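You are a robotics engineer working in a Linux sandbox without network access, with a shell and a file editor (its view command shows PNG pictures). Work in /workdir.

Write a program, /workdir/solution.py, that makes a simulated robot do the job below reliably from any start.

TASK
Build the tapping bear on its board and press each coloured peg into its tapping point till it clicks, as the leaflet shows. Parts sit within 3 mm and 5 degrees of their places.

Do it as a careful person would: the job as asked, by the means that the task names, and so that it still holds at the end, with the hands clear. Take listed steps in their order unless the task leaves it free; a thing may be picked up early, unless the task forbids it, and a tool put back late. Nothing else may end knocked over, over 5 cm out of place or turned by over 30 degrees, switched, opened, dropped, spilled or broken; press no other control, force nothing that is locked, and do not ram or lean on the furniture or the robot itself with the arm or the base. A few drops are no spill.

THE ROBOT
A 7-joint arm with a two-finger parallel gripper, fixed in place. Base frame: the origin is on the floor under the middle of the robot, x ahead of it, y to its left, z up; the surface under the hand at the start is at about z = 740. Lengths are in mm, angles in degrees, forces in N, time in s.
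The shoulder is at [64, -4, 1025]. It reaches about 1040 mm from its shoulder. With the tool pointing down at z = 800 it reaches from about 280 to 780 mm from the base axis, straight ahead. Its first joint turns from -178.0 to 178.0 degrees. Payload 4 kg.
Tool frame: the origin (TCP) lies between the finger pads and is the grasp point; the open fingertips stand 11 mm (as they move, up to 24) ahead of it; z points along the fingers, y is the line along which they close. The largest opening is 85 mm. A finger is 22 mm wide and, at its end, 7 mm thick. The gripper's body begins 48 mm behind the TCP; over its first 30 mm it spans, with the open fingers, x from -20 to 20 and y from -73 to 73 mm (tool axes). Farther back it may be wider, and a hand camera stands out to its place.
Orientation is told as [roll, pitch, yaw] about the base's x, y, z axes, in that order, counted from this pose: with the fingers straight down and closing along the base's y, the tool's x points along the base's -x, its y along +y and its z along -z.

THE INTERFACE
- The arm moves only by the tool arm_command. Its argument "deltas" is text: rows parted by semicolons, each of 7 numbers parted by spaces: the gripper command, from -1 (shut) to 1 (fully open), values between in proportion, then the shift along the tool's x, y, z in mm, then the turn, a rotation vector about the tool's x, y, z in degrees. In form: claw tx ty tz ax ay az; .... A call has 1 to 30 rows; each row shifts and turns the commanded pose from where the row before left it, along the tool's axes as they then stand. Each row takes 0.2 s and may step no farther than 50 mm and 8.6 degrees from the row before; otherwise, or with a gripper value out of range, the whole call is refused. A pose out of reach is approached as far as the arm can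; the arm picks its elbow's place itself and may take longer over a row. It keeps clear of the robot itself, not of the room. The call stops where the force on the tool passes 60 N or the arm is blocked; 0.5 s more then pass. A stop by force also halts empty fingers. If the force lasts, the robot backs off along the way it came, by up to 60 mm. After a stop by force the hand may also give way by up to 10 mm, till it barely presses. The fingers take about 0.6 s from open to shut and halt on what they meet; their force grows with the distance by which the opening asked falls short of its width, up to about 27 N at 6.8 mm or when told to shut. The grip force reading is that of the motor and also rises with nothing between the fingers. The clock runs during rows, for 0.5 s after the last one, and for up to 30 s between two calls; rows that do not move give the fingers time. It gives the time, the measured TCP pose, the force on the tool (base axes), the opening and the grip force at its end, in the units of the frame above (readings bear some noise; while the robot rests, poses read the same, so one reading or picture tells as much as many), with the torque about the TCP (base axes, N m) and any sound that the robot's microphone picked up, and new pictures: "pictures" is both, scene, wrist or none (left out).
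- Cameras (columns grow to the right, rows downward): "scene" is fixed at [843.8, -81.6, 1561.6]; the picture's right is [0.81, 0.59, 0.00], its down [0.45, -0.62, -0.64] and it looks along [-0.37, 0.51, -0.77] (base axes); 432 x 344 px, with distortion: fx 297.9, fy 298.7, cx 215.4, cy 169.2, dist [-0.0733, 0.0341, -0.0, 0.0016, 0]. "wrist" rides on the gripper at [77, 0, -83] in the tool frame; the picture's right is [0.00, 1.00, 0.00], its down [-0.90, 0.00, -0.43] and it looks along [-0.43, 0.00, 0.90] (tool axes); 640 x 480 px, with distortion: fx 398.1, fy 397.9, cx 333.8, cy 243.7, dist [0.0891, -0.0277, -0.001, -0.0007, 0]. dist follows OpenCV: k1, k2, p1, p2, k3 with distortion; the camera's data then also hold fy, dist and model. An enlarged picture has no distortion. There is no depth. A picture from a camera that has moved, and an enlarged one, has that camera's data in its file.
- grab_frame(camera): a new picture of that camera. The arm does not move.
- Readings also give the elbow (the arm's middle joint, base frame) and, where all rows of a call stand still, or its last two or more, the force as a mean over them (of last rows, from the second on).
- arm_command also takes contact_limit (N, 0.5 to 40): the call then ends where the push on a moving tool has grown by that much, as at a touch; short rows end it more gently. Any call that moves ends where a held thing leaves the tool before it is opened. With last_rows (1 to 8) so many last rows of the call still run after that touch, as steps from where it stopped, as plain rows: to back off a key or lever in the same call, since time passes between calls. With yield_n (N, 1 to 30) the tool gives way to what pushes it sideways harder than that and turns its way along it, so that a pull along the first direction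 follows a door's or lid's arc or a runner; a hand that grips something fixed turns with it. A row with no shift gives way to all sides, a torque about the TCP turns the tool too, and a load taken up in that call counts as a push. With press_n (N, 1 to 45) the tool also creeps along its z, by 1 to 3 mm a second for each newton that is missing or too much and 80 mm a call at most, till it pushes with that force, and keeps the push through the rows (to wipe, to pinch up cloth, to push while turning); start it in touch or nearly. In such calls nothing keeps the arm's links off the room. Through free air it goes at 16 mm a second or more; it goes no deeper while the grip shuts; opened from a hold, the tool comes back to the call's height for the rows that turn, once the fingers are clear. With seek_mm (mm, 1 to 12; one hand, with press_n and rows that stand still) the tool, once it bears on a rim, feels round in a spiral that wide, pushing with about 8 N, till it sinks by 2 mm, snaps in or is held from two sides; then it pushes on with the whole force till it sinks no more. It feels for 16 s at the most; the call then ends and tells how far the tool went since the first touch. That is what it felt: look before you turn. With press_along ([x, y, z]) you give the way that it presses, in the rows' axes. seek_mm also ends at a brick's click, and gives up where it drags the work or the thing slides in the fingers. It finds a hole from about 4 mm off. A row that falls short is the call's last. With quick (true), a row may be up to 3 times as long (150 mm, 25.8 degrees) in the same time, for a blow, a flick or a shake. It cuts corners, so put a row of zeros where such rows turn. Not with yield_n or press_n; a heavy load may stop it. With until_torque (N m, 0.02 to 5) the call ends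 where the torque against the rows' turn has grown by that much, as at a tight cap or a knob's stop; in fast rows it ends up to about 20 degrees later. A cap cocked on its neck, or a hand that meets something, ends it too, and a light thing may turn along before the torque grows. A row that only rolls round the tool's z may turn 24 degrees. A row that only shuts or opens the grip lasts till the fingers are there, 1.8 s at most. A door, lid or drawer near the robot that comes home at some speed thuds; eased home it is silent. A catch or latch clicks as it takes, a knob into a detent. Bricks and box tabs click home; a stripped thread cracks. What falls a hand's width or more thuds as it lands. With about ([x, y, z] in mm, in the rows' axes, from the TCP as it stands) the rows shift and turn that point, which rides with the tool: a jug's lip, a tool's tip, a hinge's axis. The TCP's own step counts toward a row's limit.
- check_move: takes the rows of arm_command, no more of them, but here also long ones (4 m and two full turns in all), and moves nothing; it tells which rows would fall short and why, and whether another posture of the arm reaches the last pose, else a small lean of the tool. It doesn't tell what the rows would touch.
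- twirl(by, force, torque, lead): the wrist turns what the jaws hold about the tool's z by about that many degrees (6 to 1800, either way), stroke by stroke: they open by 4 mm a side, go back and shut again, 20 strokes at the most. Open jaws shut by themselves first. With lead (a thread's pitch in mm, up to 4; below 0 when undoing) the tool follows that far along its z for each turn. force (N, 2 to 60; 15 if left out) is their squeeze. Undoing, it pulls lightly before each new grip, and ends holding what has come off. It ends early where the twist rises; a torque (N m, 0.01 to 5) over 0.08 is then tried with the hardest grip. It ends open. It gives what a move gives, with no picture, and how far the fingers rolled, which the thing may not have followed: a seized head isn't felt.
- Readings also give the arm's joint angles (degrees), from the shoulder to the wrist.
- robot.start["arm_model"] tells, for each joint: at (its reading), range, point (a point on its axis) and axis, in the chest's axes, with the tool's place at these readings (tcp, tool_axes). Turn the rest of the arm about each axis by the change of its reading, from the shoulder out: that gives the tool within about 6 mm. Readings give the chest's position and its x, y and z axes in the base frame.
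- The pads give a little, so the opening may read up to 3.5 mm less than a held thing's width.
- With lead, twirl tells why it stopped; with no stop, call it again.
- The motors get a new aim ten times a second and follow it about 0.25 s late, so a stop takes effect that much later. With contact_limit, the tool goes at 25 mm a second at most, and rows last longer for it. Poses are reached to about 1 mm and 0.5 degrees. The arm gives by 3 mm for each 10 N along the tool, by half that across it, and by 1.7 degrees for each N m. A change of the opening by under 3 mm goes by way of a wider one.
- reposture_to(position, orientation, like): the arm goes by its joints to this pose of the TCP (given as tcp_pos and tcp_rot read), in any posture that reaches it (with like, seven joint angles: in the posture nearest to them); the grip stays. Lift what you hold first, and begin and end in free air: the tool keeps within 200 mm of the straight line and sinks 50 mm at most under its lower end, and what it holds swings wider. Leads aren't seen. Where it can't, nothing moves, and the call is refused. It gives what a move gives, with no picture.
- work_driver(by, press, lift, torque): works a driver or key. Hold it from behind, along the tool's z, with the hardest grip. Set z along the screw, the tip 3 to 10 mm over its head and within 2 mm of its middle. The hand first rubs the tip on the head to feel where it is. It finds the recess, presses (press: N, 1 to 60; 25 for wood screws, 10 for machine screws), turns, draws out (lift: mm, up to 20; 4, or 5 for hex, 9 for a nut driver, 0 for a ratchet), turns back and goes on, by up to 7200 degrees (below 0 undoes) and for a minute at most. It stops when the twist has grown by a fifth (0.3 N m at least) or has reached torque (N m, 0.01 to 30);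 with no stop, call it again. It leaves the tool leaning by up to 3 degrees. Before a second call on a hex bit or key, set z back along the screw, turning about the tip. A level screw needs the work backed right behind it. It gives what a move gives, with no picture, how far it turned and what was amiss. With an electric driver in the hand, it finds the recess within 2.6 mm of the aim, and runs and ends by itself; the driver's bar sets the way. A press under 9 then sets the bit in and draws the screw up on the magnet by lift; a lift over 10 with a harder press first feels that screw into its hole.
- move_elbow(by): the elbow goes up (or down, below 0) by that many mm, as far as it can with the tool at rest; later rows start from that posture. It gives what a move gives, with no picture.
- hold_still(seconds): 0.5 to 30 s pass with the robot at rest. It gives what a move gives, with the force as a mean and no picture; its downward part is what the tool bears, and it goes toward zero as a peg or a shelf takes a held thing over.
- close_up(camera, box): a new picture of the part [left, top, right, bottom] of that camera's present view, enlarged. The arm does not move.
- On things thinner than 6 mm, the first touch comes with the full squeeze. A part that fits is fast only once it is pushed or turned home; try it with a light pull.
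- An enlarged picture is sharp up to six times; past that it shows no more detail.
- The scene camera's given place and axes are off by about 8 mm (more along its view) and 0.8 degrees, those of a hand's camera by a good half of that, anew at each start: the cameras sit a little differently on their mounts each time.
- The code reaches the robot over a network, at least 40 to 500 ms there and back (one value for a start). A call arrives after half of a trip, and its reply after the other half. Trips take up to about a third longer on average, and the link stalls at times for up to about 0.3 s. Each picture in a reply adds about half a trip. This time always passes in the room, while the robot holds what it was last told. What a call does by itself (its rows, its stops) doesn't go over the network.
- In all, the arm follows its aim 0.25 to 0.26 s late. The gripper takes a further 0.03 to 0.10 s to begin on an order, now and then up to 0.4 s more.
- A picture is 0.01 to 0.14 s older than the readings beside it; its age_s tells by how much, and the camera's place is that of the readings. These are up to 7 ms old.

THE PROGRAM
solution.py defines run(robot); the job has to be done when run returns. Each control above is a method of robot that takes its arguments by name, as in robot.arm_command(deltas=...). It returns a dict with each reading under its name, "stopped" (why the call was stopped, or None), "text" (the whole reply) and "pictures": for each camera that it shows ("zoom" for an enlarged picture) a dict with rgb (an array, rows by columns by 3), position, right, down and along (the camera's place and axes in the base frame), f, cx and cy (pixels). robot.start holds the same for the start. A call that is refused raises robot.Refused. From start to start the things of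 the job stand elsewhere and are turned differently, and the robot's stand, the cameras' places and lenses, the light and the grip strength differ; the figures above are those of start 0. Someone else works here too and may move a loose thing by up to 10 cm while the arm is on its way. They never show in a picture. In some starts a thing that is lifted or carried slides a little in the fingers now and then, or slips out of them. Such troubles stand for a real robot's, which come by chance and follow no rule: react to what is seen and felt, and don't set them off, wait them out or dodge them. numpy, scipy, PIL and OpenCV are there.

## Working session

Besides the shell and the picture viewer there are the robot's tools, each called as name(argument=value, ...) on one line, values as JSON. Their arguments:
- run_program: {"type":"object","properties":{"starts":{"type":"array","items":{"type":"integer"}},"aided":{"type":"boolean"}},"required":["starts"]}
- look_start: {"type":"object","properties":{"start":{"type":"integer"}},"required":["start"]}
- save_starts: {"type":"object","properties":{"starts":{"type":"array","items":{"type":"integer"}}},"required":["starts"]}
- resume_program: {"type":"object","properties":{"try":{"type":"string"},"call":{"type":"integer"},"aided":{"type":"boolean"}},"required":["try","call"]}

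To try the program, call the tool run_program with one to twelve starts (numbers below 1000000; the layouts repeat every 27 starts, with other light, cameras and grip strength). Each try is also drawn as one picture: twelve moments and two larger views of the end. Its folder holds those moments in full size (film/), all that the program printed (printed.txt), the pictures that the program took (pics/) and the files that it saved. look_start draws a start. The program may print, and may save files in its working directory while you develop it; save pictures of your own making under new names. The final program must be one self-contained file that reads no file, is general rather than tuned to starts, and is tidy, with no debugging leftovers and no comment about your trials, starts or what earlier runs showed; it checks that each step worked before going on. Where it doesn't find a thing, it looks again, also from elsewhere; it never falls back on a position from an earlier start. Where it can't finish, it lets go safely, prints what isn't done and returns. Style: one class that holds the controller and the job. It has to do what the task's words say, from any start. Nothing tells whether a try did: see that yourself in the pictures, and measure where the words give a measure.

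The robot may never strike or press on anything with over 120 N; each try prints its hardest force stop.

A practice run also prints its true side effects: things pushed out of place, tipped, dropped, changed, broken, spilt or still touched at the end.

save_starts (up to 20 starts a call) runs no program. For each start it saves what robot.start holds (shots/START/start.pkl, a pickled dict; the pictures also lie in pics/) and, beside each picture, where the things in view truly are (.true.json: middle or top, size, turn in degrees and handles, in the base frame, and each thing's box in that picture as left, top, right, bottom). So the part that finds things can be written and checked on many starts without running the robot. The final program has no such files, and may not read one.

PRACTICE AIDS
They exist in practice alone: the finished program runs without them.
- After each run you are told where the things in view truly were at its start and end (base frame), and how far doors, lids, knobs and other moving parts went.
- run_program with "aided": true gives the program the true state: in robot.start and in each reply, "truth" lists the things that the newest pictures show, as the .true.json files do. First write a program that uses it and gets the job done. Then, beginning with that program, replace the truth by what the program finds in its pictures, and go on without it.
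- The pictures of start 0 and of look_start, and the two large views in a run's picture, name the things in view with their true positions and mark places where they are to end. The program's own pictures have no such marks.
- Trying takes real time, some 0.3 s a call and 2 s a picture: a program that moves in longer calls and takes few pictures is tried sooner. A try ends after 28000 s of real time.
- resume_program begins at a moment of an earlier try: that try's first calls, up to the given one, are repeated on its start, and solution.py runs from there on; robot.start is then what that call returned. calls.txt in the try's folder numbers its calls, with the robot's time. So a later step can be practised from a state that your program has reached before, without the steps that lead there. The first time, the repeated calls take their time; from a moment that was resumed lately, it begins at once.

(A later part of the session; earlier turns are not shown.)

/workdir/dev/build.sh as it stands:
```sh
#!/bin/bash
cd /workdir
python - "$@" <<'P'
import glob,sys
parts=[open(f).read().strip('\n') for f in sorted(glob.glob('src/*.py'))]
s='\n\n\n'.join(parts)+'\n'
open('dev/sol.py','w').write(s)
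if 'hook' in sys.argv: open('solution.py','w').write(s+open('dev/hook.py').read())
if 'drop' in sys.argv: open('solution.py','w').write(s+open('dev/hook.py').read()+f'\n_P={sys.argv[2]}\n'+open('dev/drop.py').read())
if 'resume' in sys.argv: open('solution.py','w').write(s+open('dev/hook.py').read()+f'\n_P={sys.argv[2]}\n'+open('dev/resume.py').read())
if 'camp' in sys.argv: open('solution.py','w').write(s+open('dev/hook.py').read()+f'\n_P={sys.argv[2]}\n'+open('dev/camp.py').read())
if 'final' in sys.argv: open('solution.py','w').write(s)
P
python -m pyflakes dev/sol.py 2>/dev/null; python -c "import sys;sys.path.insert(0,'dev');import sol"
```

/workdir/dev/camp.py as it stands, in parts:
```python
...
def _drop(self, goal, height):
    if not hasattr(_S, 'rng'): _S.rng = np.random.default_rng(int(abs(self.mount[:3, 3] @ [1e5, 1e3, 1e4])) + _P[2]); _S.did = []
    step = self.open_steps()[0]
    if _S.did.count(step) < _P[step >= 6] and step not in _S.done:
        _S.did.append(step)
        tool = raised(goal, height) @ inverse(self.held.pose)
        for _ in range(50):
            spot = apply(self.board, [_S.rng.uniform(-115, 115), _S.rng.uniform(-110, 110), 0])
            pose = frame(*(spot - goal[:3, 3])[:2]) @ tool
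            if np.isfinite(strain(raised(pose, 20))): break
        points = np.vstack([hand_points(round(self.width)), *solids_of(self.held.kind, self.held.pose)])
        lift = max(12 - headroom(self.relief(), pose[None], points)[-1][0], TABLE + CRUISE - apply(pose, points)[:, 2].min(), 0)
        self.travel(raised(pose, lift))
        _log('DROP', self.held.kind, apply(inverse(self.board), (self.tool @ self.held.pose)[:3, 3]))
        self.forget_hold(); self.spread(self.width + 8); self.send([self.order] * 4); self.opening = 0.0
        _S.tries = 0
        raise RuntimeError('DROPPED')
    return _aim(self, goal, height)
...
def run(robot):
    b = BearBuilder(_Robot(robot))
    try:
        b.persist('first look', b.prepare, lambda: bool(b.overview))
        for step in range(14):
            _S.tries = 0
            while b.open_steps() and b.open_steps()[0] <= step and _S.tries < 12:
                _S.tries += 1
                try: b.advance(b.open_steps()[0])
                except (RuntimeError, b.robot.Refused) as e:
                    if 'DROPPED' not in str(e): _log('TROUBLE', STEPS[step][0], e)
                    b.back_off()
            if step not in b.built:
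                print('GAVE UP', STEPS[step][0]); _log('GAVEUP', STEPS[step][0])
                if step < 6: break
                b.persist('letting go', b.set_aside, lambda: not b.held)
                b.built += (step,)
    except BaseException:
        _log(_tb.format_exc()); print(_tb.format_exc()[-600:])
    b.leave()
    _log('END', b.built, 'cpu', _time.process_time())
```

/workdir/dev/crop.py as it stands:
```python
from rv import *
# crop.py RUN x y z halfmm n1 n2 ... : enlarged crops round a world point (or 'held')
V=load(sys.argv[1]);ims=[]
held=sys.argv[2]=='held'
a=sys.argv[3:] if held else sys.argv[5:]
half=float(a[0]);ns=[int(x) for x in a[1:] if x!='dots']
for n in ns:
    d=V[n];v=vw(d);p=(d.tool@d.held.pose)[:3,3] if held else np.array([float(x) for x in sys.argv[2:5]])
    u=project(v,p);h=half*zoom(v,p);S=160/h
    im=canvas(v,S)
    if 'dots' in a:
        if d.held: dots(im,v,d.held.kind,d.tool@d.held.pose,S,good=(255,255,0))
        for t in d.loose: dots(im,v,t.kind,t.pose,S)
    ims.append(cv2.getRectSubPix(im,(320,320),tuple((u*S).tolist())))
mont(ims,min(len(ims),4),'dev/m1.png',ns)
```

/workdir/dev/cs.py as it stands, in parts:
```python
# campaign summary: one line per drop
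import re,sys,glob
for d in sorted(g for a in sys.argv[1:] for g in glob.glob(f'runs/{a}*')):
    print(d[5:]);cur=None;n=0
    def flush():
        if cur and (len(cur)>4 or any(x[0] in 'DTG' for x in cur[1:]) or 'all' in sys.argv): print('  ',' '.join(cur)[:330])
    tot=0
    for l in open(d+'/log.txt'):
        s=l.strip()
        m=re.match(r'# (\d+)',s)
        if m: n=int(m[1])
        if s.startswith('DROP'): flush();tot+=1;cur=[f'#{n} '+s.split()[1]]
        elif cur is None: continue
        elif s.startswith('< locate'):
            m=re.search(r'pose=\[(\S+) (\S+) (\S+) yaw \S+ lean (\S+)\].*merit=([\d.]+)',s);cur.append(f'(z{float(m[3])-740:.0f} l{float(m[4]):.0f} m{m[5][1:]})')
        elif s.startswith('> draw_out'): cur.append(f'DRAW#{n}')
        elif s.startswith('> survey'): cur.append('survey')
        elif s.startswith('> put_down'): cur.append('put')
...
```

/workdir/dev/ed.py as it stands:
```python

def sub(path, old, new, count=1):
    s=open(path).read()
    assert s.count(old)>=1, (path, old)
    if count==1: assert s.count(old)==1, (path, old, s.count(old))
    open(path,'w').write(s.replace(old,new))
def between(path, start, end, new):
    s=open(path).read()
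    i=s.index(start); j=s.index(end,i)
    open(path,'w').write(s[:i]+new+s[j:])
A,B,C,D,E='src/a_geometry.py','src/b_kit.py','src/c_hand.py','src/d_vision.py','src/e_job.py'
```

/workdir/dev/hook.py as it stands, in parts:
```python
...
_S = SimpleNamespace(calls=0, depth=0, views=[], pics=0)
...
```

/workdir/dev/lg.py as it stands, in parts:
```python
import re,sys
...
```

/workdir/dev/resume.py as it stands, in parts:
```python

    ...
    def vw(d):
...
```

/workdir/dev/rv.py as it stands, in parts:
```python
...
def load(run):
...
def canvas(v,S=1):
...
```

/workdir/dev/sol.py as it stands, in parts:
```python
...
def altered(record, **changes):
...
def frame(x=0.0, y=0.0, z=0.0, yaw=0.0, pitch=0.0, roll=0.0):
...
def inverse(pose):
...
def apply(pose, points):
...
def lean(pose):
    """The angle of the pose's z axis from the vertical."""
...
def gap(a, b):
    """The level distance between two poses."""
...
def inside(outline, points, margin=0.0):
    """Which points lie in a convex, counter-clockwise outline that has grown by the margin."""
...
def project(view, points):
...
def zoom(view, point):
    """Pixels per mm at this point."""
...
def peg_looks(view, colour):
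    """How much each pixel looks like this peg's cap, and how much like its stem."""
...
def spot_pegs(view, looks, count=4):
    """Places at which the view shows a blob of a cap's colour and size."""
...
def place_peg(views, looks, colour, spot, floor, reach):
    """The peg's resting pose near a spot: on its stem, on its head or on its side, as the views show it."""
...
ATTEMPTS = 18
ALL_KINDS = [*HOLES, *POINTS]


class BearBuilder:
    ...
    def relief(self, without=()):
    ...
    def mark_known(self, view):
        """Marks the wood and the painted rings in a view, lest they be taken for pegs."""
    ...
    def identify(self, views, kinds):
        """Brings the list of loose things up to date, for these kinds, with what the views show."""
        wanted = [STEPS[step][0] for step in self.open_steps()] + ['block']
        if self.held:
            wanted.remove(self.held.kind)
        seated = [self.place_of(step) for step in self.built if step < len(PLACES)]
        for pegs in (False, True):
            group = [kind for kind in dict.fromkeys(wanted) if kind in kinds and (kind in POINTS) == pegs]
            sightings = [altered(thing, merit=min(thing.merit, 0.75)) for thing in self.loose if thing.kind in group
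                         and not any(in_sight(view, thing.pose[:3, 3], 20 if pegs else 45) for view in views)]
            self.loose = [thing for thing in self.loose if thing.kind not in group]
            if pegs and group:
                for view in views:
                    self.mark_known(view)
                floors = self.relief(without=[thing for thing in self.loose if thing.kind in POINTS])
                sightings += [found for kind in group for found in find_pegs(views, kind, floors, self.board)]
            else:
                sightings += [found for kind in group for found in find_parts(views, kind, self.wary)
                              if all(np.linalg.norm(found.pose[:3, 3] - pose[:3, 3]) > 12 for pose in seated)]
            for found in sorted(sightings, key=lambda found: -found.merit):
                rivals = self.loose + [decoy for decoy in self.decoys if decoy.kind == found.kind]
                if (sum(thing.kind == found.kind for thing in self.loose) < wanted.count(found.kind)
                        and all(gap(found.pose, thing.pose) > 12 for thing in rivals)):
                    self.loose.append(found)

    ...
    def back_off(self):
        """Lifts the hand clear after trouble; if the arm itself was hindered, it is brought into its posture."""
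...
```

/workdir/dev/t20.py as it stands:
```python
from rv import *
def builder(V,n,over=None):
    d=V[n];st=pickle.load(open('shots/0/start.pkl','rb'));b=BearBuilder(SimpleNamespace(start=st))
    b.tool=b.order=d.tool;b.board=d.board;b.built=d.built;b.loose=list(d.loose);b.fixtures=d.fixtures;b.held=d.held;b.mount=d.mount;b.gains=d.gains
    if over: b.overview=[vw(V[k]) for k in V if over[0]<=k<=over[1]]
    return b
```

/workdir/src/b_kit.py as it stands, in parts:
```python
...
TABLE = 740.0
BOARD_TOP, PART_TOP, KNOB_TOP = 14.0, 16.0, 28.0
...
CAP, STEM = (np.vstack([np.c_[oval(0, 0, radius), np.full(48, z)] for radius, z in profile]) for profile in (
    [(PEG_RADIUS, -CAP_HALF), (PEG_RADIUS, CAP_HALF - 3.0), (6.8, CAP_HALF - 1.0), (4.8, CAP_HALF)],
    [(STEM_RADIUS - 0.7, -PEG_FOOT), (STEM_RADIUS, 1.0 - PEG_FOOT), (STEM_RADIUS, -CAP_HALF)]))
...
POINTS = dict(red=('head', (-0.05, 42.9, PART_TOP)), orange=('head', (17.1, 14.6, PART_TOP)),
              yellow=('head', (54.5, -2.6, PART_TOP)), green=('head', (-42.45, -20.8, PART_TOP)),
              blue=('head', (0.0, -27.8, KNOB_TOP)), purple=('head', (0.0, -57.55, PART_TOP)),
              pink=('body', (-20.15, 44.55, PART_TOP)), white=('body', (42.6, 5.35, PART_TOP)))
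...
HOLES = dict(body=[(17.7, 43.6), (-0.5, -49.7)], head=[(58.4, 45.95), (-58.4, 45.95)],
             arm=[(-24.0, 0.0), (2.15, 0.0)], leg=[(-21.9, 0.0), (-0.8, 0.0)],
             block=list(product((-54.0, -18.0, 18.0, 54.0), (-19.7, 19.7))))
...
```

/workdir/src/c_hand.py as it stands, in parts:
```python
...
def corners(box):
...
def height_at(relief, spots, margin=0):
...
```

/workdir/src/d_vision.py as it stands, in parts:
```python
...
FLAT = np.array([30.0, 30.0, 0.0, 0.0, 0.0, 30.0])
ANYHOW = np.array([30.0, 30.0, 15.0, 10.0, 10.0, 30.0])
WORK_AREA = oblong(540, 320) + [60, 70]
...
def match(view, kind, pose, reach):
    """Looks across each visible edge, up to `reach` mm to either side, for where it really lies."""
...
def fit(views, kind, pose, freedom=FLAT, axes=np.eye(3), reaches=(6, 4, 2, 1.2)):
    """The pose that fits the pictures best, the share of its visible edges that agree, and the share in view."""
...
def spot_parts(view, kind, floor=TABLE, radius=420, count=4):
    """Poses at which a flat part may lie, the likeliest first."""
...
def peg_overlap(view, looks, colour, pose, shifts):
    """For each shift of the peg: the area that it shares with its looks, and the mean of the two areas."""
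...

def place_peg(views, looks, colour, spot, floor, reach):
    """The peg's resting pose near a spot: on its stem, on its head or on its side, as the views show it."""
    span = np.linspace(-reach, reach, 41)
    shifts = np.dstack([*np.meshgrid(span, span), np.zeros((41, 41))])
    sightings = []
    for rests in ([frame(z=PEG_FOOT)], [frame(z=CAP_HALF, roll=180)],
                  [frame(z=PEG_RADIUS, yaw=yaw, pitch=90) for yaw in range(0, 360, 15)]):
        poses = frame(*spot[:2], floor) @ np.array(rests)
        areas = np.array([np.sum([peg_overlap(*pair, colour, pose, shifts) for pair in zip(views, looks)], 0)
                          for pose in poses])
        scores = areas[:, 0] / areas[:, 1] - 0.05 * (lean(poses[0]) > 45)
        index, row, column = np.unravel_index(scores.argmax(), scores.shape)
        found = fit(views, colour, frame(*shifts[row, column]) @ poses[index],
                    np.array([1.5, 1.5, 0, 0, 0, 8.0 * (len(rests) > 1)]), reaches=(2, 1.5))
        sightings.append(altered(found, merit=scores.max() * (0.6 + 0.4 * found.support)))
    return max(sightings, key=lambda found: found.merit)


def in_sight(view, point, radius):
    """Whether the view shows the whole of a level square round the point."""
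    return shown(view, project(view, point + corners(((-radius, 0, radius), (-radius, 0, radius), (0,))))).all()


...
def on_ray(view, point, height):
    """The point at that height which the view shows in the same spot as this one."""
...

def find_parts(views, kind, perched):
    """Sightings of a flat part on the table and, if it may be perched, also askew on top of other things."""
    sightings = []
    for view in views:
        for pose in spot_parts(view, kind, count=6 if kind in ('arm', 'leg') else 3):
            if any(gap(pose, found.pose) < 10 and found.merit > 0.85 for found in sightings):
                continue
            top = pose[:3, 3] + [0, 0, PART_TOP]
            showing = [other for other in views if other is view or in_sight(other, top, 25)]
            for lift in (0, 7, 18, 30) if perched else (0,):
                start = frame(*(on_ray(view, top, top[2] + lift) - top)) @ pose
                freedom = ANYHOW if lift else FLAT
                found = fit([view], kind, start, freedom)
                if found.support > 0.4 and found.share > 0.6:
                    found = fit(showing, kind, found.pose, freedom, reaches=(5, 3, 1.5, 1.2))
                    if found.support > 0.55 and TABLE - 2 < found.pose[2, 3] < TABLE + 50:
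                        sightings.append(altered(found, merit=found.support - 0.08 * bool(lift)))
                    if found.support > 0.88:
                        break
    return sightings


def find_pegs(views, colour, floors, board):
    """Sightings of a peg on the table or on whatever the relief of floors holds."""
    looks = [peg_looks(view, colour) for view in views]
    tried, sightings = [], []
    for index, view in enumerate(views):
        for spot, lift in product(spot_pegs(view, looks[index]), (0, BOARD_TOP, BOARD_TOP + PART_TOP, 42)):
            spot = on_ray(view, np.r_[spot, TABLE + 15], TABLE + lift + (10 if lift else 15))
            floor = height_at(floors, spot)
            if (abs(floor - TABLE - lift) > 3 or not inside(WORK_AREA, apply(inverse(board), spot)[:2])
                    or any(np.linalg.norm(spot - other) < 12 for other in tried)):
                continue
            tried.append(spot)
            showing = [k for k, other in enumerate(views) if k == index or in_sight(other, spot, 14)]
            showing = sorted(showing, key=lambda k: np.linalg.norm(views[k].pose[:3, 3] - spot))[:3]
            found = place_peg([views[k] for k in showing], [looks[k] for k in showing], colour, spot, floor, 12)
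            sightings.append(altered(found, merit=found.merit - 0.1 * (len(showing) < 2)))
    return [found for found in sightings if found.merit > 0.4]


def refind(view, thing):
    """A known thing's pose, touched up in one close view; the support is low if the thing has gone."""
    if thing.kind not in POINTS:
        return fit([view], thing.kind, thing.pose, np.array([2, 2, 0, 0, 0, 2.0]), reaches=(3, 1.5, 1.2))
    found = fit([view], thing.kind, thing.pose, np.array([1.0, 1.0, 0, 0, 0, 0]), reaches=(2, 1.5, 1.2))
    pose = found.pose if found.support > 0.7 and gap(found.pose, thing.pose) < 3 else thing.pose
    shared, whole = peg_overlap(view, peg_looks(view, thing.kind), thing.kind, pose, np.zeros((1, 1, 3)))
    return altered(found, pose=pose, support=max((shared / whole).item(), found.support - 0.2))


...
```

```bash
cd /workdir; python - <<'P'
exec(open('dev/ed.py').read())
between(D,'def find_parts(','def find_pegs(','''def find_parts(views, kind, backdrop, lifts):
    """Sightings of a flat part; it is tried flat on the table for a lift of 0, and askew for any other."""
    views, sightings = [altered(view, backdrop=backdrop) for view in views], []
    for view in views:
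        for pose in spot_parts(view, kind, TABLE + lifts[0], count=6 if kind in ('arm', 'leg') else 3):
            if any(gap(pose, found.pose) < 10 and found.support > 0.85 for found in sightings):
                continue
            top = pose[:3, 3] + [0, 0, PART_TOP]
            showing = [other for other in views if other is view or in_sight(other, top, 25)]
            for lift in lifts:
                start = frame(*(on_ray(view, top, TABLE + lift + PART_TOP) - top)) @ pose
                freedom = ANYHOW if lift else FLAT
                found = fit([view], kind, start, freedom)
                if found.support > 0.4 and found.share > 0.6:
                    found = fit(showing, kind, found.pose, freedom, reaches=(5, 3, 1.5, 1.2))
                    if found.support > 0.55 and TABLE - 2 < found.pose[2, 3] < TABLE + 50:
                        doubt = 0.08 * bool(lift) + 0.12 * (backdrop == 'brown')
                        sightings.append(altered(found, merit=found.support - doubt, backdrop=backdrop))
                    if found.support > 0.88:
                        break
    return sightings


''')
sub(D,"return fit([view], thing.kind, thing.pose, np.array([2, 2, 0, 0, 0, 2.0]), reaches=(3, 1.5, 1.2))",
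"return fit([altered(view, backdrop=thing.backdrop)], thing.kind, thing.pose, np.array([2, 2, 0, 0, 0, 2.0]),\n                   reaches=(3, 1.5, 1.2))")
sub(E,'''                sightings += [found for kind in group for found in find_parts(views, kind, self.wary)
''','''                sightings += [found for kind, search in product(group, PERCHES if self.wary else [('grey', (0,))])
                              for found in find_parts(views, kind, *search)
''')
sub(E,"ALL_KINDS = [*HOLES, *POINTS]\n","ALL_KINDS = [*HOLES, *POINTS]\nPERCHES = [('grey', (0, 7, 18, 30)), ('brown', (30, 20, 40))]\n")
P
dev/build.sh hook; cat > dev/t31.py <<'P'
from t20 import *
import re
def show(b,kinds): return ' '.join(f'{t.kind}{np.round(t.pose[:3,3]).astype(int).tolist()} l{lean(t.pose):.0f} m{t.merit:.2f} {getattr(t,"backdrop","-")[0]}' for t in b.loose if t.kind in kinds)
for run in sys.argv[1:]:
    L=open(f'runs/{run}/log.txt').read().split('\n');V=load(run);k=None
    for l in L:
        s=l.strip()
        if s.startswith('DROP') and s.split()[1] in HOLES: k=s.split()[1];ns=[]
        m=re.match(r'# (\d+)',s)
        if k and m and int(m[1]) in V: ns.append(int(m[1]))
        if k and len(ns)==2:
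            b=builder(V,ns[0]);b.wary=True;vs=[vw(V[n]) for n in ns];b.loose=[t for t in b.loose if t.merit>0]
            t=time.time();b.identify(vs,list(HOLES));t=time.time()-t
            br=sorted(find_parts(vs,k,*PERCHES[1]),key=lambda f:-f.merit)
            print(ns[0],show(b,[k]),'| brown:',[f'{np.round(f.pose[:3,3]).astype(int).tolist()} l{lean(f.pose):.0f} m{f.merit:.2f}' for f in br[:1]+[f for f in br if gap(f.pose,br[0].pose)>12][:1]],round(t,1));k=None
P
python dev/t31.py 022_start134 022_start135 022_start137
```

```text
37 body[381, 366, 767] l11 m0.88 g | brown: ['[381, 366, 767] l11 m0.73'] 8.0
48 body[553, 426, 763] l8 m0.86 g | brown: ['[553, 426, 763] l8 m0.69'] 8.5
88 head[360, 491, 767] l12 m0.84 g | brown: ['[360, 491, 767] l12 m0.76'] 6.3
117 arm[398, 371, 782] l2 m0.79 b arm[263, 603, 740] l0 m0.75 - | brown: ['[398, 371, 782] l2 m0.79'] 4.8
152 arm[376, 329, 764] l35 m0.87 g arm[361, 429, 769] l26 m0.84 g | brown: [] 7.8
197 arm[370, 439, 769] l22 m0.82 g | brown: ['[370, 439, 769] l22 m0.76'] 8.7
208 arm[381, 398, 783] l1 m0.83 g | brown: ['[381, 397, 782] l2 m0.79'] 5.2
237 leg[541, 477, 770] l2 m0.80 b leg[145, 578, 740] l0 m0.75 - | brown: ['[541, 477, 770] l2 m0.80'] 3.2
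263 leg[554, 413, 766] l17 m0.79 g leg[146, 578, 740] l0 m0.75 - | brown: ['[554, 413, 766] l17 m0.75'] 4.0
292 leg[373, 482, 771] l2 m0.80 g | brown: ['[373, 481, 770] l2 m0.76'] 4.1
303 leg[532, 396, 764] l21 m0.83 g | brown: ['[532, 396, 764] l22 m0.73'] 2.9
32 body[492, 381, 769] l1 m0.88 g | brown: ['[492, 381, 769] l1 m0.76'] 7.1
43 body[380, 496, 768] l14 m0.67 b | brown: ['[380, 496, 768] l14 m0.67'] 7.2
95 head[407, 516, 767] l9 m0.82 g | brown: ['[408, 516, 767] l9 m0.73'] 7.0
106 head[544, 432, 766] l7 m0.85 g | brown: ['[544, 432, 766] l7 m0.74'] 6.2
135 arm[457, 384, 777] l25 m0.84 g arm[291, 579, 740] l0 m0.75 - | brown: ['[457, 384, 777] l24 m0.80'] 4.4
146 arm[291, 579, 740] l0 m0.97 g arm[356, 528, 754] l2 m0.84 g | brown: ['[356, 528, 754] l2 m0.78', '[156, 623, 738] l2 m0.62'] 4.5
175 arm[515, 531, 778] l24 m0.80 b | brown: ['[515, 531, 778] l24 m0.80'] 4.8
32 body[468, 490, 765] l9 m0.77 g | brown: ['[468, 490, 765] l9 m0.62'] 9.5
43 body[424, 444, 768] l1 m0.81 g | brown: ['[424, 444, 768] l0 m0.64'] 5.8
72 head[589, 422, 764] l9 m0.80 g | brown: ['[589, 422, 764] l9 m0.69'] 5.9
83 head[428, 415, 777] l13 m0.80 g | brown: ['[428, 415, 777] l13 m0.70'] 5.9
112 arm[499, 346, 772] l25 m0.79 g arm[321, 608, 740] l0 m0.75 - | brown: ['[499, 346, 773] l25 m0.76'] 4.5
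123 arm[321, 608, 740] l0 m0.95 g arm[478, 469, 767] l19 m0.83 g | brown: ['[478, 469, 767] l19 m0.78'] 3.6
152 arm[508, 363, 778] l13 m0.74 b | brown: ['[508, 363, 778] l13 m0.74'] 4.2
163 arm[472, 468, 770] l4 m0.84 g | brown: ['[471, 467, 770] l5 m0.80'] 3.8
200 leg[588, 359, 765] l26 m0.82 g leg[201, 598, 740] l0 m0.75 - | brown: ['[588, 358, 765] l26 m0.77'] 2.3
211 leg[442, 448, 770] l2 m0.79 b leg[201, 598, 740] l0 m0.75 - | brown: ['[442, 448, 770] l2 m0.79'] 2.9
265 leg[555, 415, 770] l2 m0.69 b | brown: ['[555, 415, 770] l2 m0.69'] 3.0
```

```bash
cd /workdir; sed -i 's/_S.tries < 12/_S.tries < 10 and _S.unseen < 2/; s/            _S.tries = 0\n            while/XX/' dev/camp.py; python - <<'P'
s=open('/workdir/dev/camp.py').read()
s=s.replace("            _S.tries = 0\n            while","            _S.tries = _S.unseen = 0\n            while").replace("                    b.back_off()","                    _S.unseen += 'not to be seen' in str(e)\n                    b.back_off()")
open('/workdir/dev/camp.py','w').write(s)
P
dev/build.sh camp "(1,1,1)"
```

```text
(no output)
```

run_program(starts=[140,142,145,146], aided=true)

```text
start 140: the program ran to its end; ended at 1860 s after 659 calls; force stops 0; side effects: none; picture: runs/023_start140/film.png
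truly, at the start (base frame, mm): bear board middle [481.0, 325.0, 754.0], turned -45.0 degrees; bear body middle [691.0, 210.0, 754.0], turned 121.0 degrees; bear head middle [361.0, 568.0, 754.0], turned -43.0 degrees; bear arm middle [722.0, 13.0, 748.0], turned 50.0 degrees; bear arm middle [314.0, 444.0, 748.0], turned 132.0 degrees; bear leg middle [247.0, 384.0, 748.0], turned -135.0 degrees; bear leg middle [169.0, 442.0, 748.0], turned -12.0 degrees; red peg middle [669.0, 83.0, 755.0], turned 170.0 degrees; orange peg middle [818.0, 173.0, 755.0], turned 19.0 degrees; yellow peg middle [669.0, -38.0, 755.0], turned -153.0 degrees; green peg middle [343.0, 196.0, 755.0], turned 29.0 degrees; blue peg middle [460.0, 84.0, 755.0], turned 59.0 degrees; purple peg middle [564.0, 167.0, 755.0], turned -31.0 degrees; pink peg middle [804.0, 330.0, 755.0], turned 169.0 degrees; white peg middle [626.0, 119.0, 755.0], turned -149.0 degrees; peg block middle [569.0, 67.0, 748.0], turned -45.0 degrees
truly, at the end (base frame, mm): bear board middle [481.0, 325.0, 754.0], turned -45.0 degrees; bear body middle [441.0, 285.0, 768.0], turned -45.0 degrees; bear head middle [534.0, 377.0, 768.0], turned -45.0 degrees; bear arm middle [395.0, 368.0, 762.0], turned 160.0 degrees; bear arm middle [525.0, 239.0, 762.0], turned -70.0 degrees; bear leg middle [456.0, 187.0, 762.0], turned -79.0 degrees; bear leg middle [343.0, 300.0, 762.0], turned 169.0 degrees; red peg middle [564.0, 407.0, 775.0], turned 18.0 degrees; orange peg middle [556.0, 376.0, 775.0], turned 70.0 degrees; yellow peg middle [570.0, 337.0, 775.0], turned -77.0 degrees; green peg middle [490.0, 393.0, 775.0], turned 14.0 degrees; blue peg middle [514.0, 358.0, 787.0], turned 124.0 degrees; purple peg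 middle [493.0, 337.0, 776.0], turned 16.0 degrees; pink peg middle [458.0, 330.0, 775.0], turned -150.0 degrees; white peg middle [474.0, 258.0, 775.0], turned 101.0 degrees; peg block middle [569.0, 67.0, 748.0], turned -45.0 degrees
The bear is built and all its pegs are home.

start 142: the program ran to its end; ended at 2120 s after 590 calls; force stops 0; side effects: none; picture: runs/023_start142/film.png
truly, at the start (base frame, mm): bear board middle [445.0, 431.0, 754.0], turned -45.0 degrees; bear body middle [737.0, 358.0, 754.0], turned -45.0 degrees; bear head middle [330.0, 683.0, 754.0], turned -50.0 degrees; bear arm middle [672.0, 188.0, 748.0], turned -137.0 degrees; bear arm middle [217.0, 625.0, 748.0], turned 133.0 degrees; bear leg middle [180.0, 508.0, 748.0], turned 43.0 degrees; bear leg middle [122.0, 608.0, 748.0], turned -32.0 degrees; red peg middle [607.0, 293.0, 755.0], turned 155.0 degrees; orange peg middle [702.0, 261.0, 755.0], turned 67.0 degrees; yellow peg middle [599.0, 61.0, 755.0], turned 146.0 degrees; green peg middle [504.0, 260.0, 755.0], turned 48.0 degrees; blue peg middle [557.0, 53.0, 755.0], turned -175.0 degrees; purple peg middle [709.0, 144.0, 755.0], turned 64.0 degrees; pink peg middle [590.0, 241.0, 755.0], turned -158.0 degrees; white peg middle [637.0, 248.0, 755.0], turned -89.0 degrees; peg block middle [534.0, 173.0, 748.0], turned -45.0 degrees
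truly, at the end (base frame, mm): bear board middle [445.0, 431.0, 754.0], turned -45.0 degrees; bear body middle [405.0, 391.0, 768.0], turned -45.0 degrees; bear head middle [498.0, 484.0, 768.0], turned -45.0 degrees; bear arm middle [489.0, 345.0, 762.0], turned -70.0 degrees; bear arm middle [359.0, 475.0, 762.0], turned 160.0 degrees; bear leg middle [420.0, 293.0, 762.0], turned -80.0 degrees; bear leg middle [307.0, 406.0, 762.0], turned 170.0 degrees; red peg middle [528.0, 514.0, 775.0], turned 169.0 degrees; orange peg middle [520.0, 482.0, 775.0], turned 91.0 degrees; yellow peg middle [535.0, 444.0, 775.0], turned 87.0 degrees; green peg middle [454.0, 499.0, 776.0], turned -54.0 degrees; blue peg middle [411.0, 477.0, 769.0], turned 117.0 degrees; purple peg middle [458.0, 443.0, 776.0], turned -151.0 degrees; pink peg middle [422.0, 436.0, 775.0], turned -159.0 degrees; white peg middle [438.0, 365.0, 775.0], turned 141.0 degrees; peg block middle [534.0, 173.0, 748.0], turned -45.0 degrees
GAVE UP blue
The bear is built and all its pegs are home.

start 145: the program ran to its end; ended at 1565 s after 509 calls; force stops 0; side effects: none; picture: runs/023_start145/film.png
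truly, at the start (base frame, mm): bear board middle [481.0, 396.0, 754.0], turned -45.0 degrees; bear body middle [763.0, 288.0, 754.0], turned -156.0 degrees; bear head middle [364.0, 635.0, 754.0], turned -51.0 degrees; bear arm middle [691.0, 55.0, 748.0], turned -102.0 degrees; bear arm middle [216.0, 584.0, 748.0], turned -148.0 degrees; bear leg middle [265.0, 482.0, 748.0], turned -136.0 degrees; bear leg middle [133.0, 497.0, 748.0], turned -21.0 degrees; red peg middle [614.0, 277.0, 755.0], turned 135.0 degrees; orange peg middle [581.0, 33.0, 755.0], turned -172.0 degrees; yellow peg middle [526.0, 87.0, 755.0], turned -92.0 degrees; green peg middle [481.0, 146.0, 755.0], turned -85.0 degrees; blue peg middle [597.0, 238.0, 755.0], turned -35.0 degrees; purple peg middle [667.0, 236.0, 755.0], turned 22.0 degrees; pink peg middle [761.0, 105.0, 755.0], turned 145.0 degrees; white peg middle [698.0, 195.0, 755.0], turned -119.0 degrees
truly, at the end (base frame, mm): bear board middle [481.0, 396.0, 754.0], turned -45.0 degrees; bear body middle [441.0, 356.0, 768.0], turned -45.0 degrees; bear head middle [533.0, 449.0, 768.0], turned -45.0 degrees; bear arm middle [525.0, 310.0, 762.0], turned -70.0 degrees; bear arm middle [394.0, 440.0, 762.0], turned 160.0 degrees; bear leg middle [456.0, 258.0, 762.0], turned -80.0 degrees; bear leg middle [343.0, 371.0, 762.0], turned 170.0 degrees; red peg middle [563.0, 479.0, 775.0], turned 105.0 degrees; orange peg middle [555.0, 447.0, 775.0], turned -137.0 degrees; yellow peg middle [472.0, 297.0, 770.0], turned -55.0 degrees; green peg middle [489.0, 464.0, 776.0], turned -90.0 degrees; blue peg middle [514.0, 429.0, 787.0], turned 0.0 degrees; purple peg middle [493.0, 408.0, 776.0], turned 139.0 degrees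; pink peg middle [457.0, 401.0, 776.0], turned -178.0 degrees; white peg middle [473.0, 330.0, 775.0], turned 30.0 degrees; peg block middle [569.0, 138.0, 748.0], turned -45.0 degrees
GAVE UP yellow
The bear is built and all its pegs are home.

start 146: the program ran to its end; ended at 486 s after 162 calls; force stops 0; side effects: none; picture: runs/023_start146/film.png
truly, at the start (base frame, mm): bear board middle [579.0, 400.0, 754.0], turned -46.0 degrees; bear body middle [810.0, 288.0, 754.0], turned -46.0 degrees; bear head middle [458.0, 667.0, 754.0], turned 124.0 degrees; bear arm middle [805.0, 125.0, 748.0], turned 25.0 degrees; bear arm middle [354.0, 569.0, 748.0], turned 139.0 degrees; bear leg middle [331.0, 452.0, 748.0], turned -106.0 degrees; bear leg middle [246.0, 533.0, 748.0], turned -20.0 degrees; red peg middle [728.0, 54.0, 755.0], turned 48.0 degrees; orange peg middle [724.0, 165.0, 755.0], turned -121.0 degrees; yellow peg middle [454.0, 249.0, 755.0], turned -173.0 degrees; green peg middle [556.0, 130.0, 755.0], turned -3.0 degrees; blue peg middle [750.0, 222.0, 755.0], turned -122.0 degrees; purple peg middle [330.0, 353.0, 755.0], turned 94.0 degrees; pink peg middle [702.0, 198.0, 755.0], turned 86.0 degrees; white peg middle [588.0, 92.0, 755.0], turned -155.0 degrees
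truly, at the end (base frame, mm): bear board middle [579.0, 400.0, 754.0], turned -46.0 degrees; bear body middle [538.0, 361.0, 768.0], turned -46.0 degrees; bear head middle [633.0, 452.0, 768.0], turned -46.0 degrees; bear arm middle [635.0, 329.0, 769.0], turned -71.0 degrees; bear arm middle [354.0, 569.0, 748.0], turned 139.0 degrees; bear leg middle [331.0, 452.0, 748.0], turned -106.0 degrees; bear leg middle [246.0, 533.0, 748.0], turned -20.0 degrees; red peg middle [728.0, 54.0, 755.0], turned 48.0 degrees; orange peg middle [724.0, 165.0, 755.0], turned -121.0 degrees; yellow peg middle [454.0, 249.0, 755.0], turned -173.0 degrees; green peg middle [556.0, 130.0, 755.0], turned -3.0 degrees; blue peg middle [750.0, 222.0, 755.0], turned -122.0 degrees; purple peg middle [330.0, 353.0, 755.0], turned 94.0 degrees; pink peg middle [702.0, 198.0, 755.0], turned 86.0 degrees; white peg middle [588.0, 92.0, 755.0], turned -155.0 degrees; peg block middle [640.0, 138.0, 748.0], turned -45.0 degrees
GAVE UP arm
Not done: arm, arm, leg, leg, red peg, orange peg, yellow peg, green peg, blue peg, purple peg, pink peg, white peg
```

```bash
cd /workdir; python dev/cs.py 023
```

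```text
023_start140
   #202 red (z7 l90 m.79) put (z20 l0 m.90) T#234:it_slipped_out_of_the_fi (z20 l0 m.90) (z20 l0 m.88)
   #269 orange (z21 l90 m.80) put (z7 l90 m.85) put (z20 l0 m.86) T#313:it_slipped_out_of_the_fi (z34 l0 m.87) (z20 l0 m.94)
   #404 blue (z21 l90 m.82) DRAW#409 (z21 l90 m.84) DRAW#417 (z21 l90 m.84) put (z7 l90 m.86) put T#449:it_slipped_out_of_the_fi (z7 l90 m.82) put (z20 l0 m.87) (z20 l0 m.84)
   #492 purple (z62 l0 m.84) T#502:it_slipped_out_of_the_fi (z62 l0 m.86) (z20 l0 m.93)
   #530 pink (z34 l0 m.64) T#542:the_fingers_missed_the_p (z21 l90 m.82) put (z7 l90 m.86) put (z20 l0 m.92) (z20 l0 m.85)
   #605 white (z21 l90 m.72) put (z7 l90 m.71) put (z20 l0 m.79)
  drops 14
023_start142
   #260 yellow (z7 l90 m.80) put (z7 l90 m.87) put (z20 l0 m.92) (z20 l0 m.85)
   #322 green (z21 l90 m.83) put (z7 l90 m.83) put (z20 l0 m.87) (z20 l0 m.89)
   #386 blue (z21 l90 m.73) DRAW#399 survey survey T#451:the_blue_is_not_to_be_se survey survey T#496:the_blue_is_not_to_be_se GAVEUP (z20 l0 m.86)
  drops 14
023_start145
   #204 red (z37 l90 m.71) put (z7 l90 m.87) put (z20 l0 m.89) (z20 l0 m.89)
   #294 yellow survey survey T#329:the_yellow_is_not_to_be_ survey survey T#354:the_yellow_is_not_to_be_ GAVEUP (z20 l0 m.83)
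  drops 14
023_start146
   #29 body (z25 l10 m.78) (z0 l0 m.91) put (z0 l0 m.86)
   #104 arm (z28 l18 m.81) T#115:it_slipped_out_of_the_fi (z23 l28 m.87) DRAW#120 T#120:there_is_no_way_to_take_ (z23 l28 m.88) DRAW#125 T#125:there_is_no_way_to_take_ (z23 l28 m.91) DRAW#130 T#130:there_is_no_way_to_take_ (z22 l27 m.91) DRAW#135 T#135:there_is_no_way_to_take_ (z23 l28 m.89) DRAW#140 T#140:there_is_no_way_to_take_ 
  drops 3
```

```bash
cd /workdir; python dev/lg.py 023_start142 "> draw_out" 5 16 0 100 | grep "^#\|draw"; python dev/lg.py 023_start145 "DROP yellow" 0 14 0 100| grep "^#\|DROP"; python - <<'P'
import sys;sys.path.insert(0,'/workdir/dev')
from rv import *
for r,a,b in (('023_start142',386,412),('023_start145',294,305),('023_start146',114,126)): print([n for n in load(r) if a<=n<=b])
P
```

```text
# 397 arm 6  [340.2 472.4 839.3] [-0.2 15.0 -120.8] F [-0.33 0.32 -0.24] w 85.1
# 398 arm 4  [367.0 442.4 840.0] [-0.1 15.0 -124.5] F [-0.13 -0.19 -0.02] w 85.1
# 399 arm 4  [393.6 403.6 844.5] [0.0 9.8 -129.8] F [0.26 -0.49 0.15] w 85.1
> draw_out {blue [416.7 469.0 761.4 y132.9 l90.0] share=1.00 support=0.71 merit=0.73}
# 400 arm 15  [415.2 471.8 814.4] [0.0 -18.0 -60.2] F [-0.09 0.21 -0.45] w 0.0
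# 401 arm 6 {c3.0} [414.9 472.1 798.7] [0.0 -18.1 -60.2] F [0.29 0.15 1.29] w 0.0
# 402 arm 15 {'press_n': 3.0} [398.6 499.9 793.6] [0.0 -18.1 -60.2] F [-0.1 0.3 1.1] w 0.0
# 403 arm 7  [399.1 499.2 837.6] [0.0 -18.1 -60.3] F [-0.05 -0.38 0.36] w 0.0
# 404 arm 12  [340.3 471.6 839.4] [0.0 15.0 -120.4] F [-0.23 0.05 -0.05] w 85.1
# 405 arm 6  [424.1 375.0 844.2] [0.0 10.3 -133.6] F [-0.18 -0.03 -0.05] w 85.1
# 406 arm 4  [400.9 409.9 839.6] [0.1 15.1 -129.5] F [0.03 0.13 -0.18] w 85.1
# 407 arm 4  [368.7 443.3 839.8] [-0.1 15.1 -124.9] F [-0.07 0.36 -0.15] w 85.1
# 408 arm 15  [595.1 47.9 1011.7] [0.2 25.0 -174.9] F [0.4 -0.18 0.6] w 85.1
# 409 arm 7  [457.0 177.3 1012.6] [0.0 24.7 -156.0] F [-0.46 0.33 -0.17] w 85.1
DROP yellow [ 70.47 -14.44  67.9 ]
# 295 arm 2  [520.6 336.2 829.3] [0.1 0.5 -120.1] F [-0.2 -0.12 0.11] w 22.5
# 296 arm 4  [520.6 336.2 829.3] [0.1 0.5 -120.1] F [-0.05 -0.33 -0.07] w 22.5
! fit_in RuntimeError('DROPPED')
! insert_peg RuntimeError('DROPPED')
! advance RuntimeError('DROPPED')
# 297 arm 3  [521.4 336.0 849.7] [0.1 0.5 -120.1] F [0.2 -0.1 0.3] w 0.0
# 298 arm 10  [509.6 276.6 845.6] [0.0 9.7 -170.5] F [-0.08 0.1 0.07] w 85.2
# 299 arm 6  [446.0 383.9 828.6] [-0.1 29.8 -176.6] F [0.08 0.31 -0.1] w 85.2
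# 300 arm 8  [455.4 315.3 844.7] [0.1 9.9 -141.3] F [-0.39 -0.35 0.4] w 85.2
# 301 arm 4  [485.8 284.3 844.9] [0.2 9.9 -146.1] F [0.02 -0.05 -0.02] w 85.2
[390, 391, 392, 393, 394, 395, 396, 397, 398, 399, 404, 405, 406, 407, 408, 409, 410, 411, 412]
[298, 299, 300, 301, 302, 303, 304, 305]
[114, 117, 118, 119, 120, 122, 123, 124, 125]
```

```bash
cd /workdir; python dev/crop.py 023_start142 413 474 765 45 397 399 404 406; cp dev/m1.png dev/m2.png; python dev/crop.py 023_start145 472 297 768 45 298 299 300 301; cp dev/m1.png dev/m3.png; python dev/crop.py 023_start146 635 329 769 80 117 118 119 120; python -c "
import cv2,numpy as np
cv2.imwrite('dev/m1.png',np.vstack([cv2.imread(f'dev/m{i}.png') for i in (2,3,1)]))"
```

```text
(no output)
```

View /workdir/dev/m1.png

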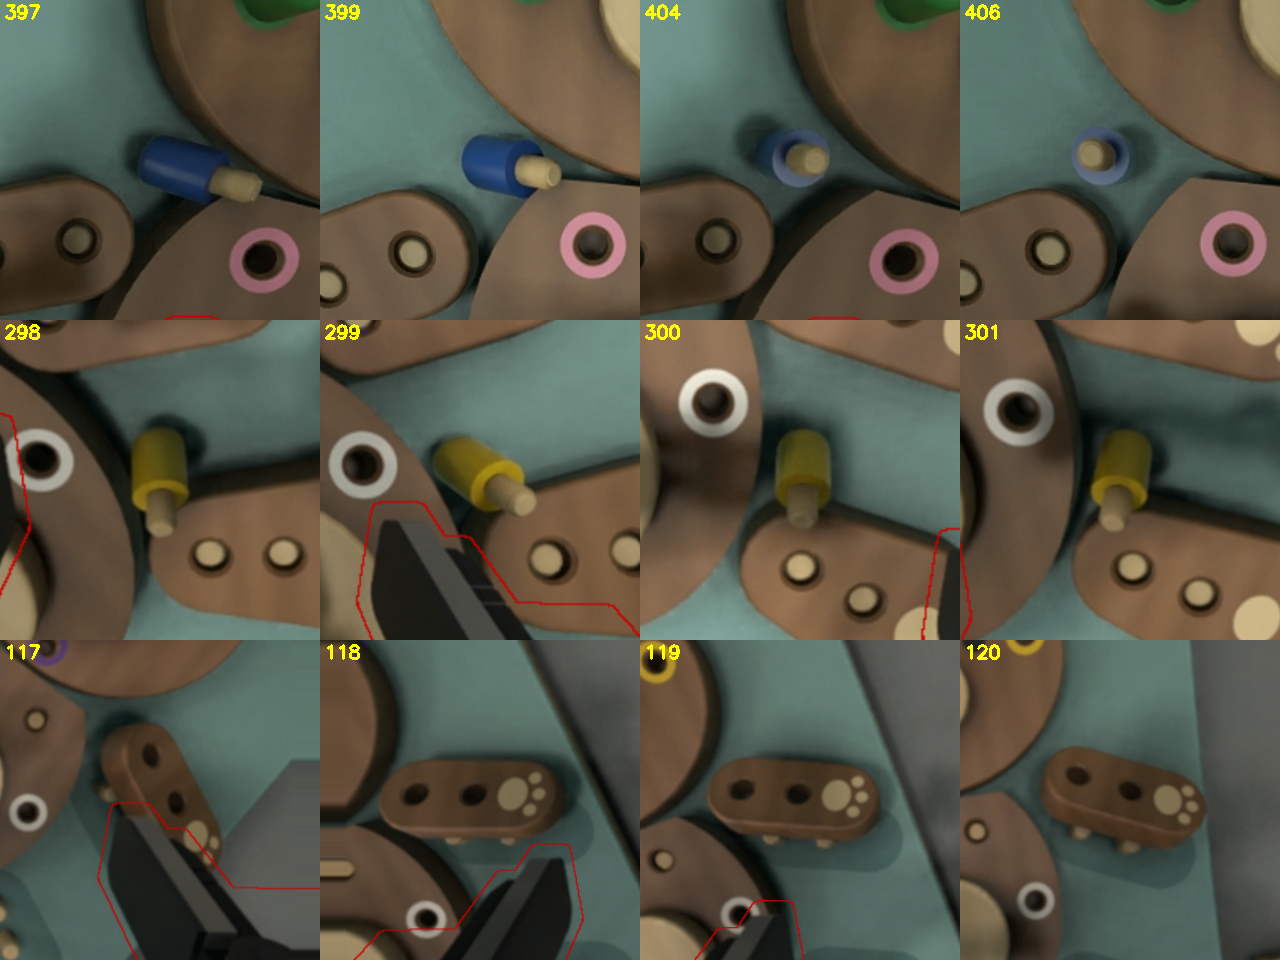

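```bash
cd /workdir; cat > dev/t32.py <<'P'
from t20 import *
import sol
ims=[]
for run,nss,kind,c in (('023_start142',((390,391),(396,397),(404,405),(404,405,406,407)),'blue',(411,477,764)),('023_start145',((298,299),(298,299,300,301)),'yellow',(472,297,768))):
    V=load(run)
    for ns in nss:
        b=builder(V,ns[0]);vs=[vw(V[n]) for n in ns];b.loose=[t for t in b.loose if t.kind!=kind]
        for v in vs: b.mark_known(v)
        fl=b.relief(without=[t for t in b.loose if t.kind in POINTS])
        S=find_pegs(vs,kind,fl,b.board)
        print(run,ns,[f'{np.round(f.pose[:3,3],0)} l{lean(f.pose):.0f} m{f.merit:.2f} s{f.support:.2f}' for f in sorted(S,key=lambda f:-f.merit)[:3]])
        lk=[peg_looks(v,kind) for v in vs]
        print('   spots',[[np.round(np.linalg.norm(on_ray(v,np.r_[s,755],764)[:2]-c[:2])) for s in spot_pegs(v,l)] for v,l in zip(vs,lk)])
        f=place_peg(vs[:3],lk[:3],kind,np.array(c,float),754,12);print('   direct',np.round(f.pose[:3,3]),round(lean(f.pose)),round(f.merit,2),round(f.support,2))
    for v,l in zip(vs,lk):
        u=project(v,np.array(c,float));h=int(30*zoom(v,np.array(c,float)))
        a=cv2.getRectSubPix(canvas(v),(2*h,2*h),tuple(u.tolist()));m=cv2.getRectSubPix((np.dstack([l[...,0],l[...,1],l[...,0]*0])*255).astype(np.uint8),(2*h,2*h),tuple(u.tolist()))
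        ims.append(np.vstack([cv2.resize(a,(160,160)),cv2.resize(m,(160,160))]))
cv2.imwrite('dev/m1.png',np.hstack(ims))
P
python dev/t32.py
```

```text
023_start142 (390, 391) ['[417. 468. 761.] l90 m0.68 s0.90']
   spots [[np.float64(10.0)], [np.float64(7.0)]]
   direct [416. 468. 761.] 90 0.59 0.65
023_start142 (396, 397) ['[418. 468. 761.] l90 m0.67 s0.68']
   spots [[np.float64(6.0)], [np.float64(9.0)]]
   direct [418. 468. 761.] 90 0.67 0.69
023_start142 (404, 405) ['[411. 477. 764.] l180 m0.46 s0.89']
   spots [[np.float64(3.0)], [np.float64(2.0)]]
   direct [411. 477. 764.] 180 0.47 0.91
023_start142 (404, 405, 406, 407) ['[411. 477. 764.] l180 m0.47 s0.88']
   spots [[np.float64(3.0)], [np.float64(2.0)], [np.float64(2.0)], [np.float64(1.0)]]
   direct [411. 477. 764.] 180 0.42 0.85
023_start145 (298, 299) ['[472. 298. 761.] l90 m0.65 s0.90']
   spots [[np.float64(2.0), np.float64(54.0), np.float64(58.0), np.float64(81.0)], [np.float64(3.0), np.float64(72.0), np.float64(78.0), np.float64(167.0)]]
   direct [475. 295. 761.] 90 0.61 0.5
023_start145 (298, 299, 300, 301) ['[478. 299. 774.] l0 m0.68 s0.56']
   spots [[np.float64(2.0), np.float64(54.0), np.float64(58.0), np.float64(81.0)], [np.float64(3.0), np.float64(72.0), np.float64(78.0), np.float64(167.0)], [np.float64(2.0), np.float64(72.0), np.float64(134.0), np.float64(78.0)], [np.float64(1.0), np.float64(160.0), np.float64(81.0), np.float64(168.0)]]
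   direct [474. 296. 761.] 90 0.64 0.56
```

View /workdir/dev/m1.png

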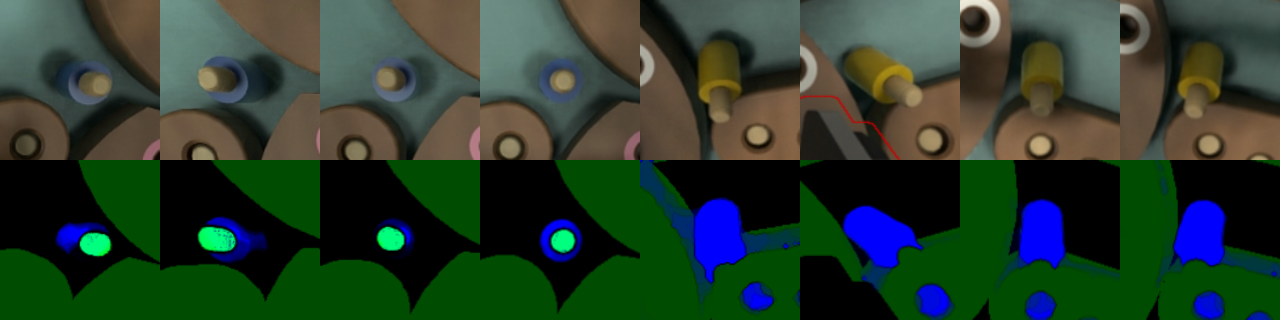

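```bash
cd /workdir; python dev/lg.py 023_start145 "DROP yellow" 0 75 0 120| grep -v "^#" | grep "yellow\|inspect\|survey"; cat > dev/t33.py <<'P'
from t20 import *
V=load('023_start145')
for ns in ((298,299),(298,299,300,301)):
    b=builder(V,ns[-1]);b.wary=True;vs=[vw(V[n]) for n in ns]
    print([(t.kind,np.round(t.pose[:3,3]).tolist(),round(t.merit,2)) for t in b.loose if t.kind=='yellow'])
    b.loose=[t for t in b.loose if t.kind!='yellow'];b.identify(vs,ALL_KINDS)
    print([(t.kind,np.round(t.pose[:3,3]).tolist(),round(t.merit,2)) for t in b.loose if t.kind=='yellow'])
P
python dev/t33.py
```

```text
DROP yellow [ 70.47 -14.44  67.9 ]
> inspect {yellow [520.6 336.1 807.9 y-120.0 l0.4] merit=0.00}
< inspect {yellow [477.7 299.1 774.0 y0.0 l0.0] share=1.00 support=0.54 merit=0.68}
> inspect {yellow [477.7 299.1 774.0 y0.0 l0.0] share=1.00 support=0.54 merit=0.68}
> survey 0.00
{yellow [472.2 296.4 774.0 y0.0 l0.0] share=1.00 support=0.38 merit=0.62}
> inspect {yellow [472.2 296.4 774.0 y0.0 l0.0] share=1.00 support=0.38 merit=0.62}
> survey 70.00
! locate RuntimeError('the yellow is not to be seen')
! advance RuntimeError('the yellow is not to be seen')
TROUBLE yellow the yellow is not to be seen
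> survey 0.00
[('yellow', [521.0, 336.0, 808.0], 0.0)]
[('yellow', [472.0, 298.0, 761.0], np.float64(0.65))]
[('yellow', [472.0, 298.0, 761.0], np.float64(0.67))]
[('yellow', [478.0, 299.0, 774.0], np.float64(0.68))]
```

```bash
cd /workdir; python - <<'P'
exec(open('dev/ed.py').read())
between(D,'def place_peg(','def in_sight(','''def place_peg(views, looks, colour, spot, floor, leaning):
    """The peg's resting pose near a spot: on its stem, on its head, on its side or, if need be, leaning."""
    span = np.linspace(-12, 12, 41)
    shifts = np.dstack([*np.meshgrid(span, span), np.zeros((41, 41))])
    sightings = []
    for pitch, doubt in ((0, 0.0), (180, 0.0), (90, 0.05), (120, 0.1), (145, 0.1), (30, 0.1)):
        askew = pitch % 90 > 0
        if askew and not (leaning and 0.4 < max(found.merit for found in sightings[:3]) < 0.78):
            break
        height = floor - apply(frame(pitch=pitch), np.vstack([CAP, STEM]))[:, 2].min()
        poses = [frame(*spot[:2], height, yaw, pitch) for yaw in range(0, 360, 15 if pitch % 180 else 360)]
        areas = np.array([np.sum([peg_overlap(*pair, colour, pose, shifts) for pair in zip(views, looks)], 0)
                          for pose in poses])
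        scores = areas[:, 0] / areas[:, 1] - doubt
        index, row, column = np.unravel_index(scores.argmax(), scores.shape)
        found = fit(views, colour, frame(*shifts[row, column]) @ poses[index],
                    np.array([1.5, 1.5, 1.5 * askew, 6.0 * askew, 6.0 * askew, 8.0 * (len(poses) > 1)]),
                    reaches=(2, 1.5))
        sightings.append(altered(found, merit=scores.max() * (0.6 + 0.4 * found.support)))
    return max(sightings, key=lambda found: found.merit)


''')
between(D,'def find_pegs(','def refind(','''def find_pegs(views, colour, floors, board, leaning):
    """Sightings of a peg on the table or on whatever the relief of floors holds."""
    looks = [peg_looks(view, colour) for view in views]
    tried, sightings = [], []
    for index, view in enumerate(views):
        for spot, lift in product(spot_pegs(view, looks[index]), (0, BOARD_TOP, BOARD_TOP + PART_TOP, 42)):
            spot = on_ray(view, np.r_[spot, TABLE + 15], TABLE + lift + (10 if lift else 15))
            around = spot + corners(((-4, 4), (-4, 4), (0,)))
            if (np.abs(height_at(floors, around) - TABLE - lift).min() > 3
                    or not inside(WORK_AREA, apply(inverse(board), spot)[:2])
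                    or any(np.linalg.norm(spot - other) < 12 for other in tried)):
                continue
            tried.append(spot)
            showing = [k for k, other in enumerate(views) if k == index or in_sight(other, spot, 14)]
            showing = sorted(showing, key=lambda k: np.linalg.norm(views[k].pose[:3, 3] - spot))[:3]
            found = place_peg([views[k] for k in showing], [looks[k] for k in showing], colour, spot, TABLE + lift,
                              leaning and len(showing) > 1)
            sightings.append(altered(found, merit=found.merit - 0.1 * (len(showing) < 2)))
    return [found for found in sightings if found.merit > 0.4]


''')
sub(E,"find_pegs(views, kind, floors, self.board)]","find_pegs(views, kind, floors, self.board, self.wary)]")
P
dev/build.sh hook; sed -i 's/S=find_pegs(vs,kind,fl,b.board)/t=time.time();S=find_pegs(vs,kind,fl,b.board,True);print(round(time.time()-t,1))/; s/754,12)/754,True)/; /spots/d' dev/t32.py; python dev/t32.py
```

```text
0.6
023_start142 (390, 391) ['[417. 468. 761.] l90 m0.68 s0.90']
   direct [416. 469. 765.] 130 0.63 0.81
3.0
023_start142 (396, 397) ['[416. 470. 768.] l141 m0.72 s0.86']
   direct [416. 470. 768.] 141 0.72 0.87
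2.4
023_start142 (404, 405) ['[411. 477. 764.] l180 m0.51 s0.89']
   direct [411. 477. 764.] 180 0.51 0.91
4.8
023_start142 (404, 405, 406, 407) ['[411. 477. 764.] l180 m0.51 s0.88']
   direct [411. 477. 764.] 180 0.46 0.85
3.3
023_start145 (298, 299) ['[472. 298. 761.] l90 m0.65 s0.90']
   direct [475. 298. 766.] 153 0.74 0.95
10.7
023_start145 (298, 299, 300, 301) ['[475. 298. 766.] l153 m0.75 s0.94']
   direct [475. 298. 766.] 153 0.75 0.96
```

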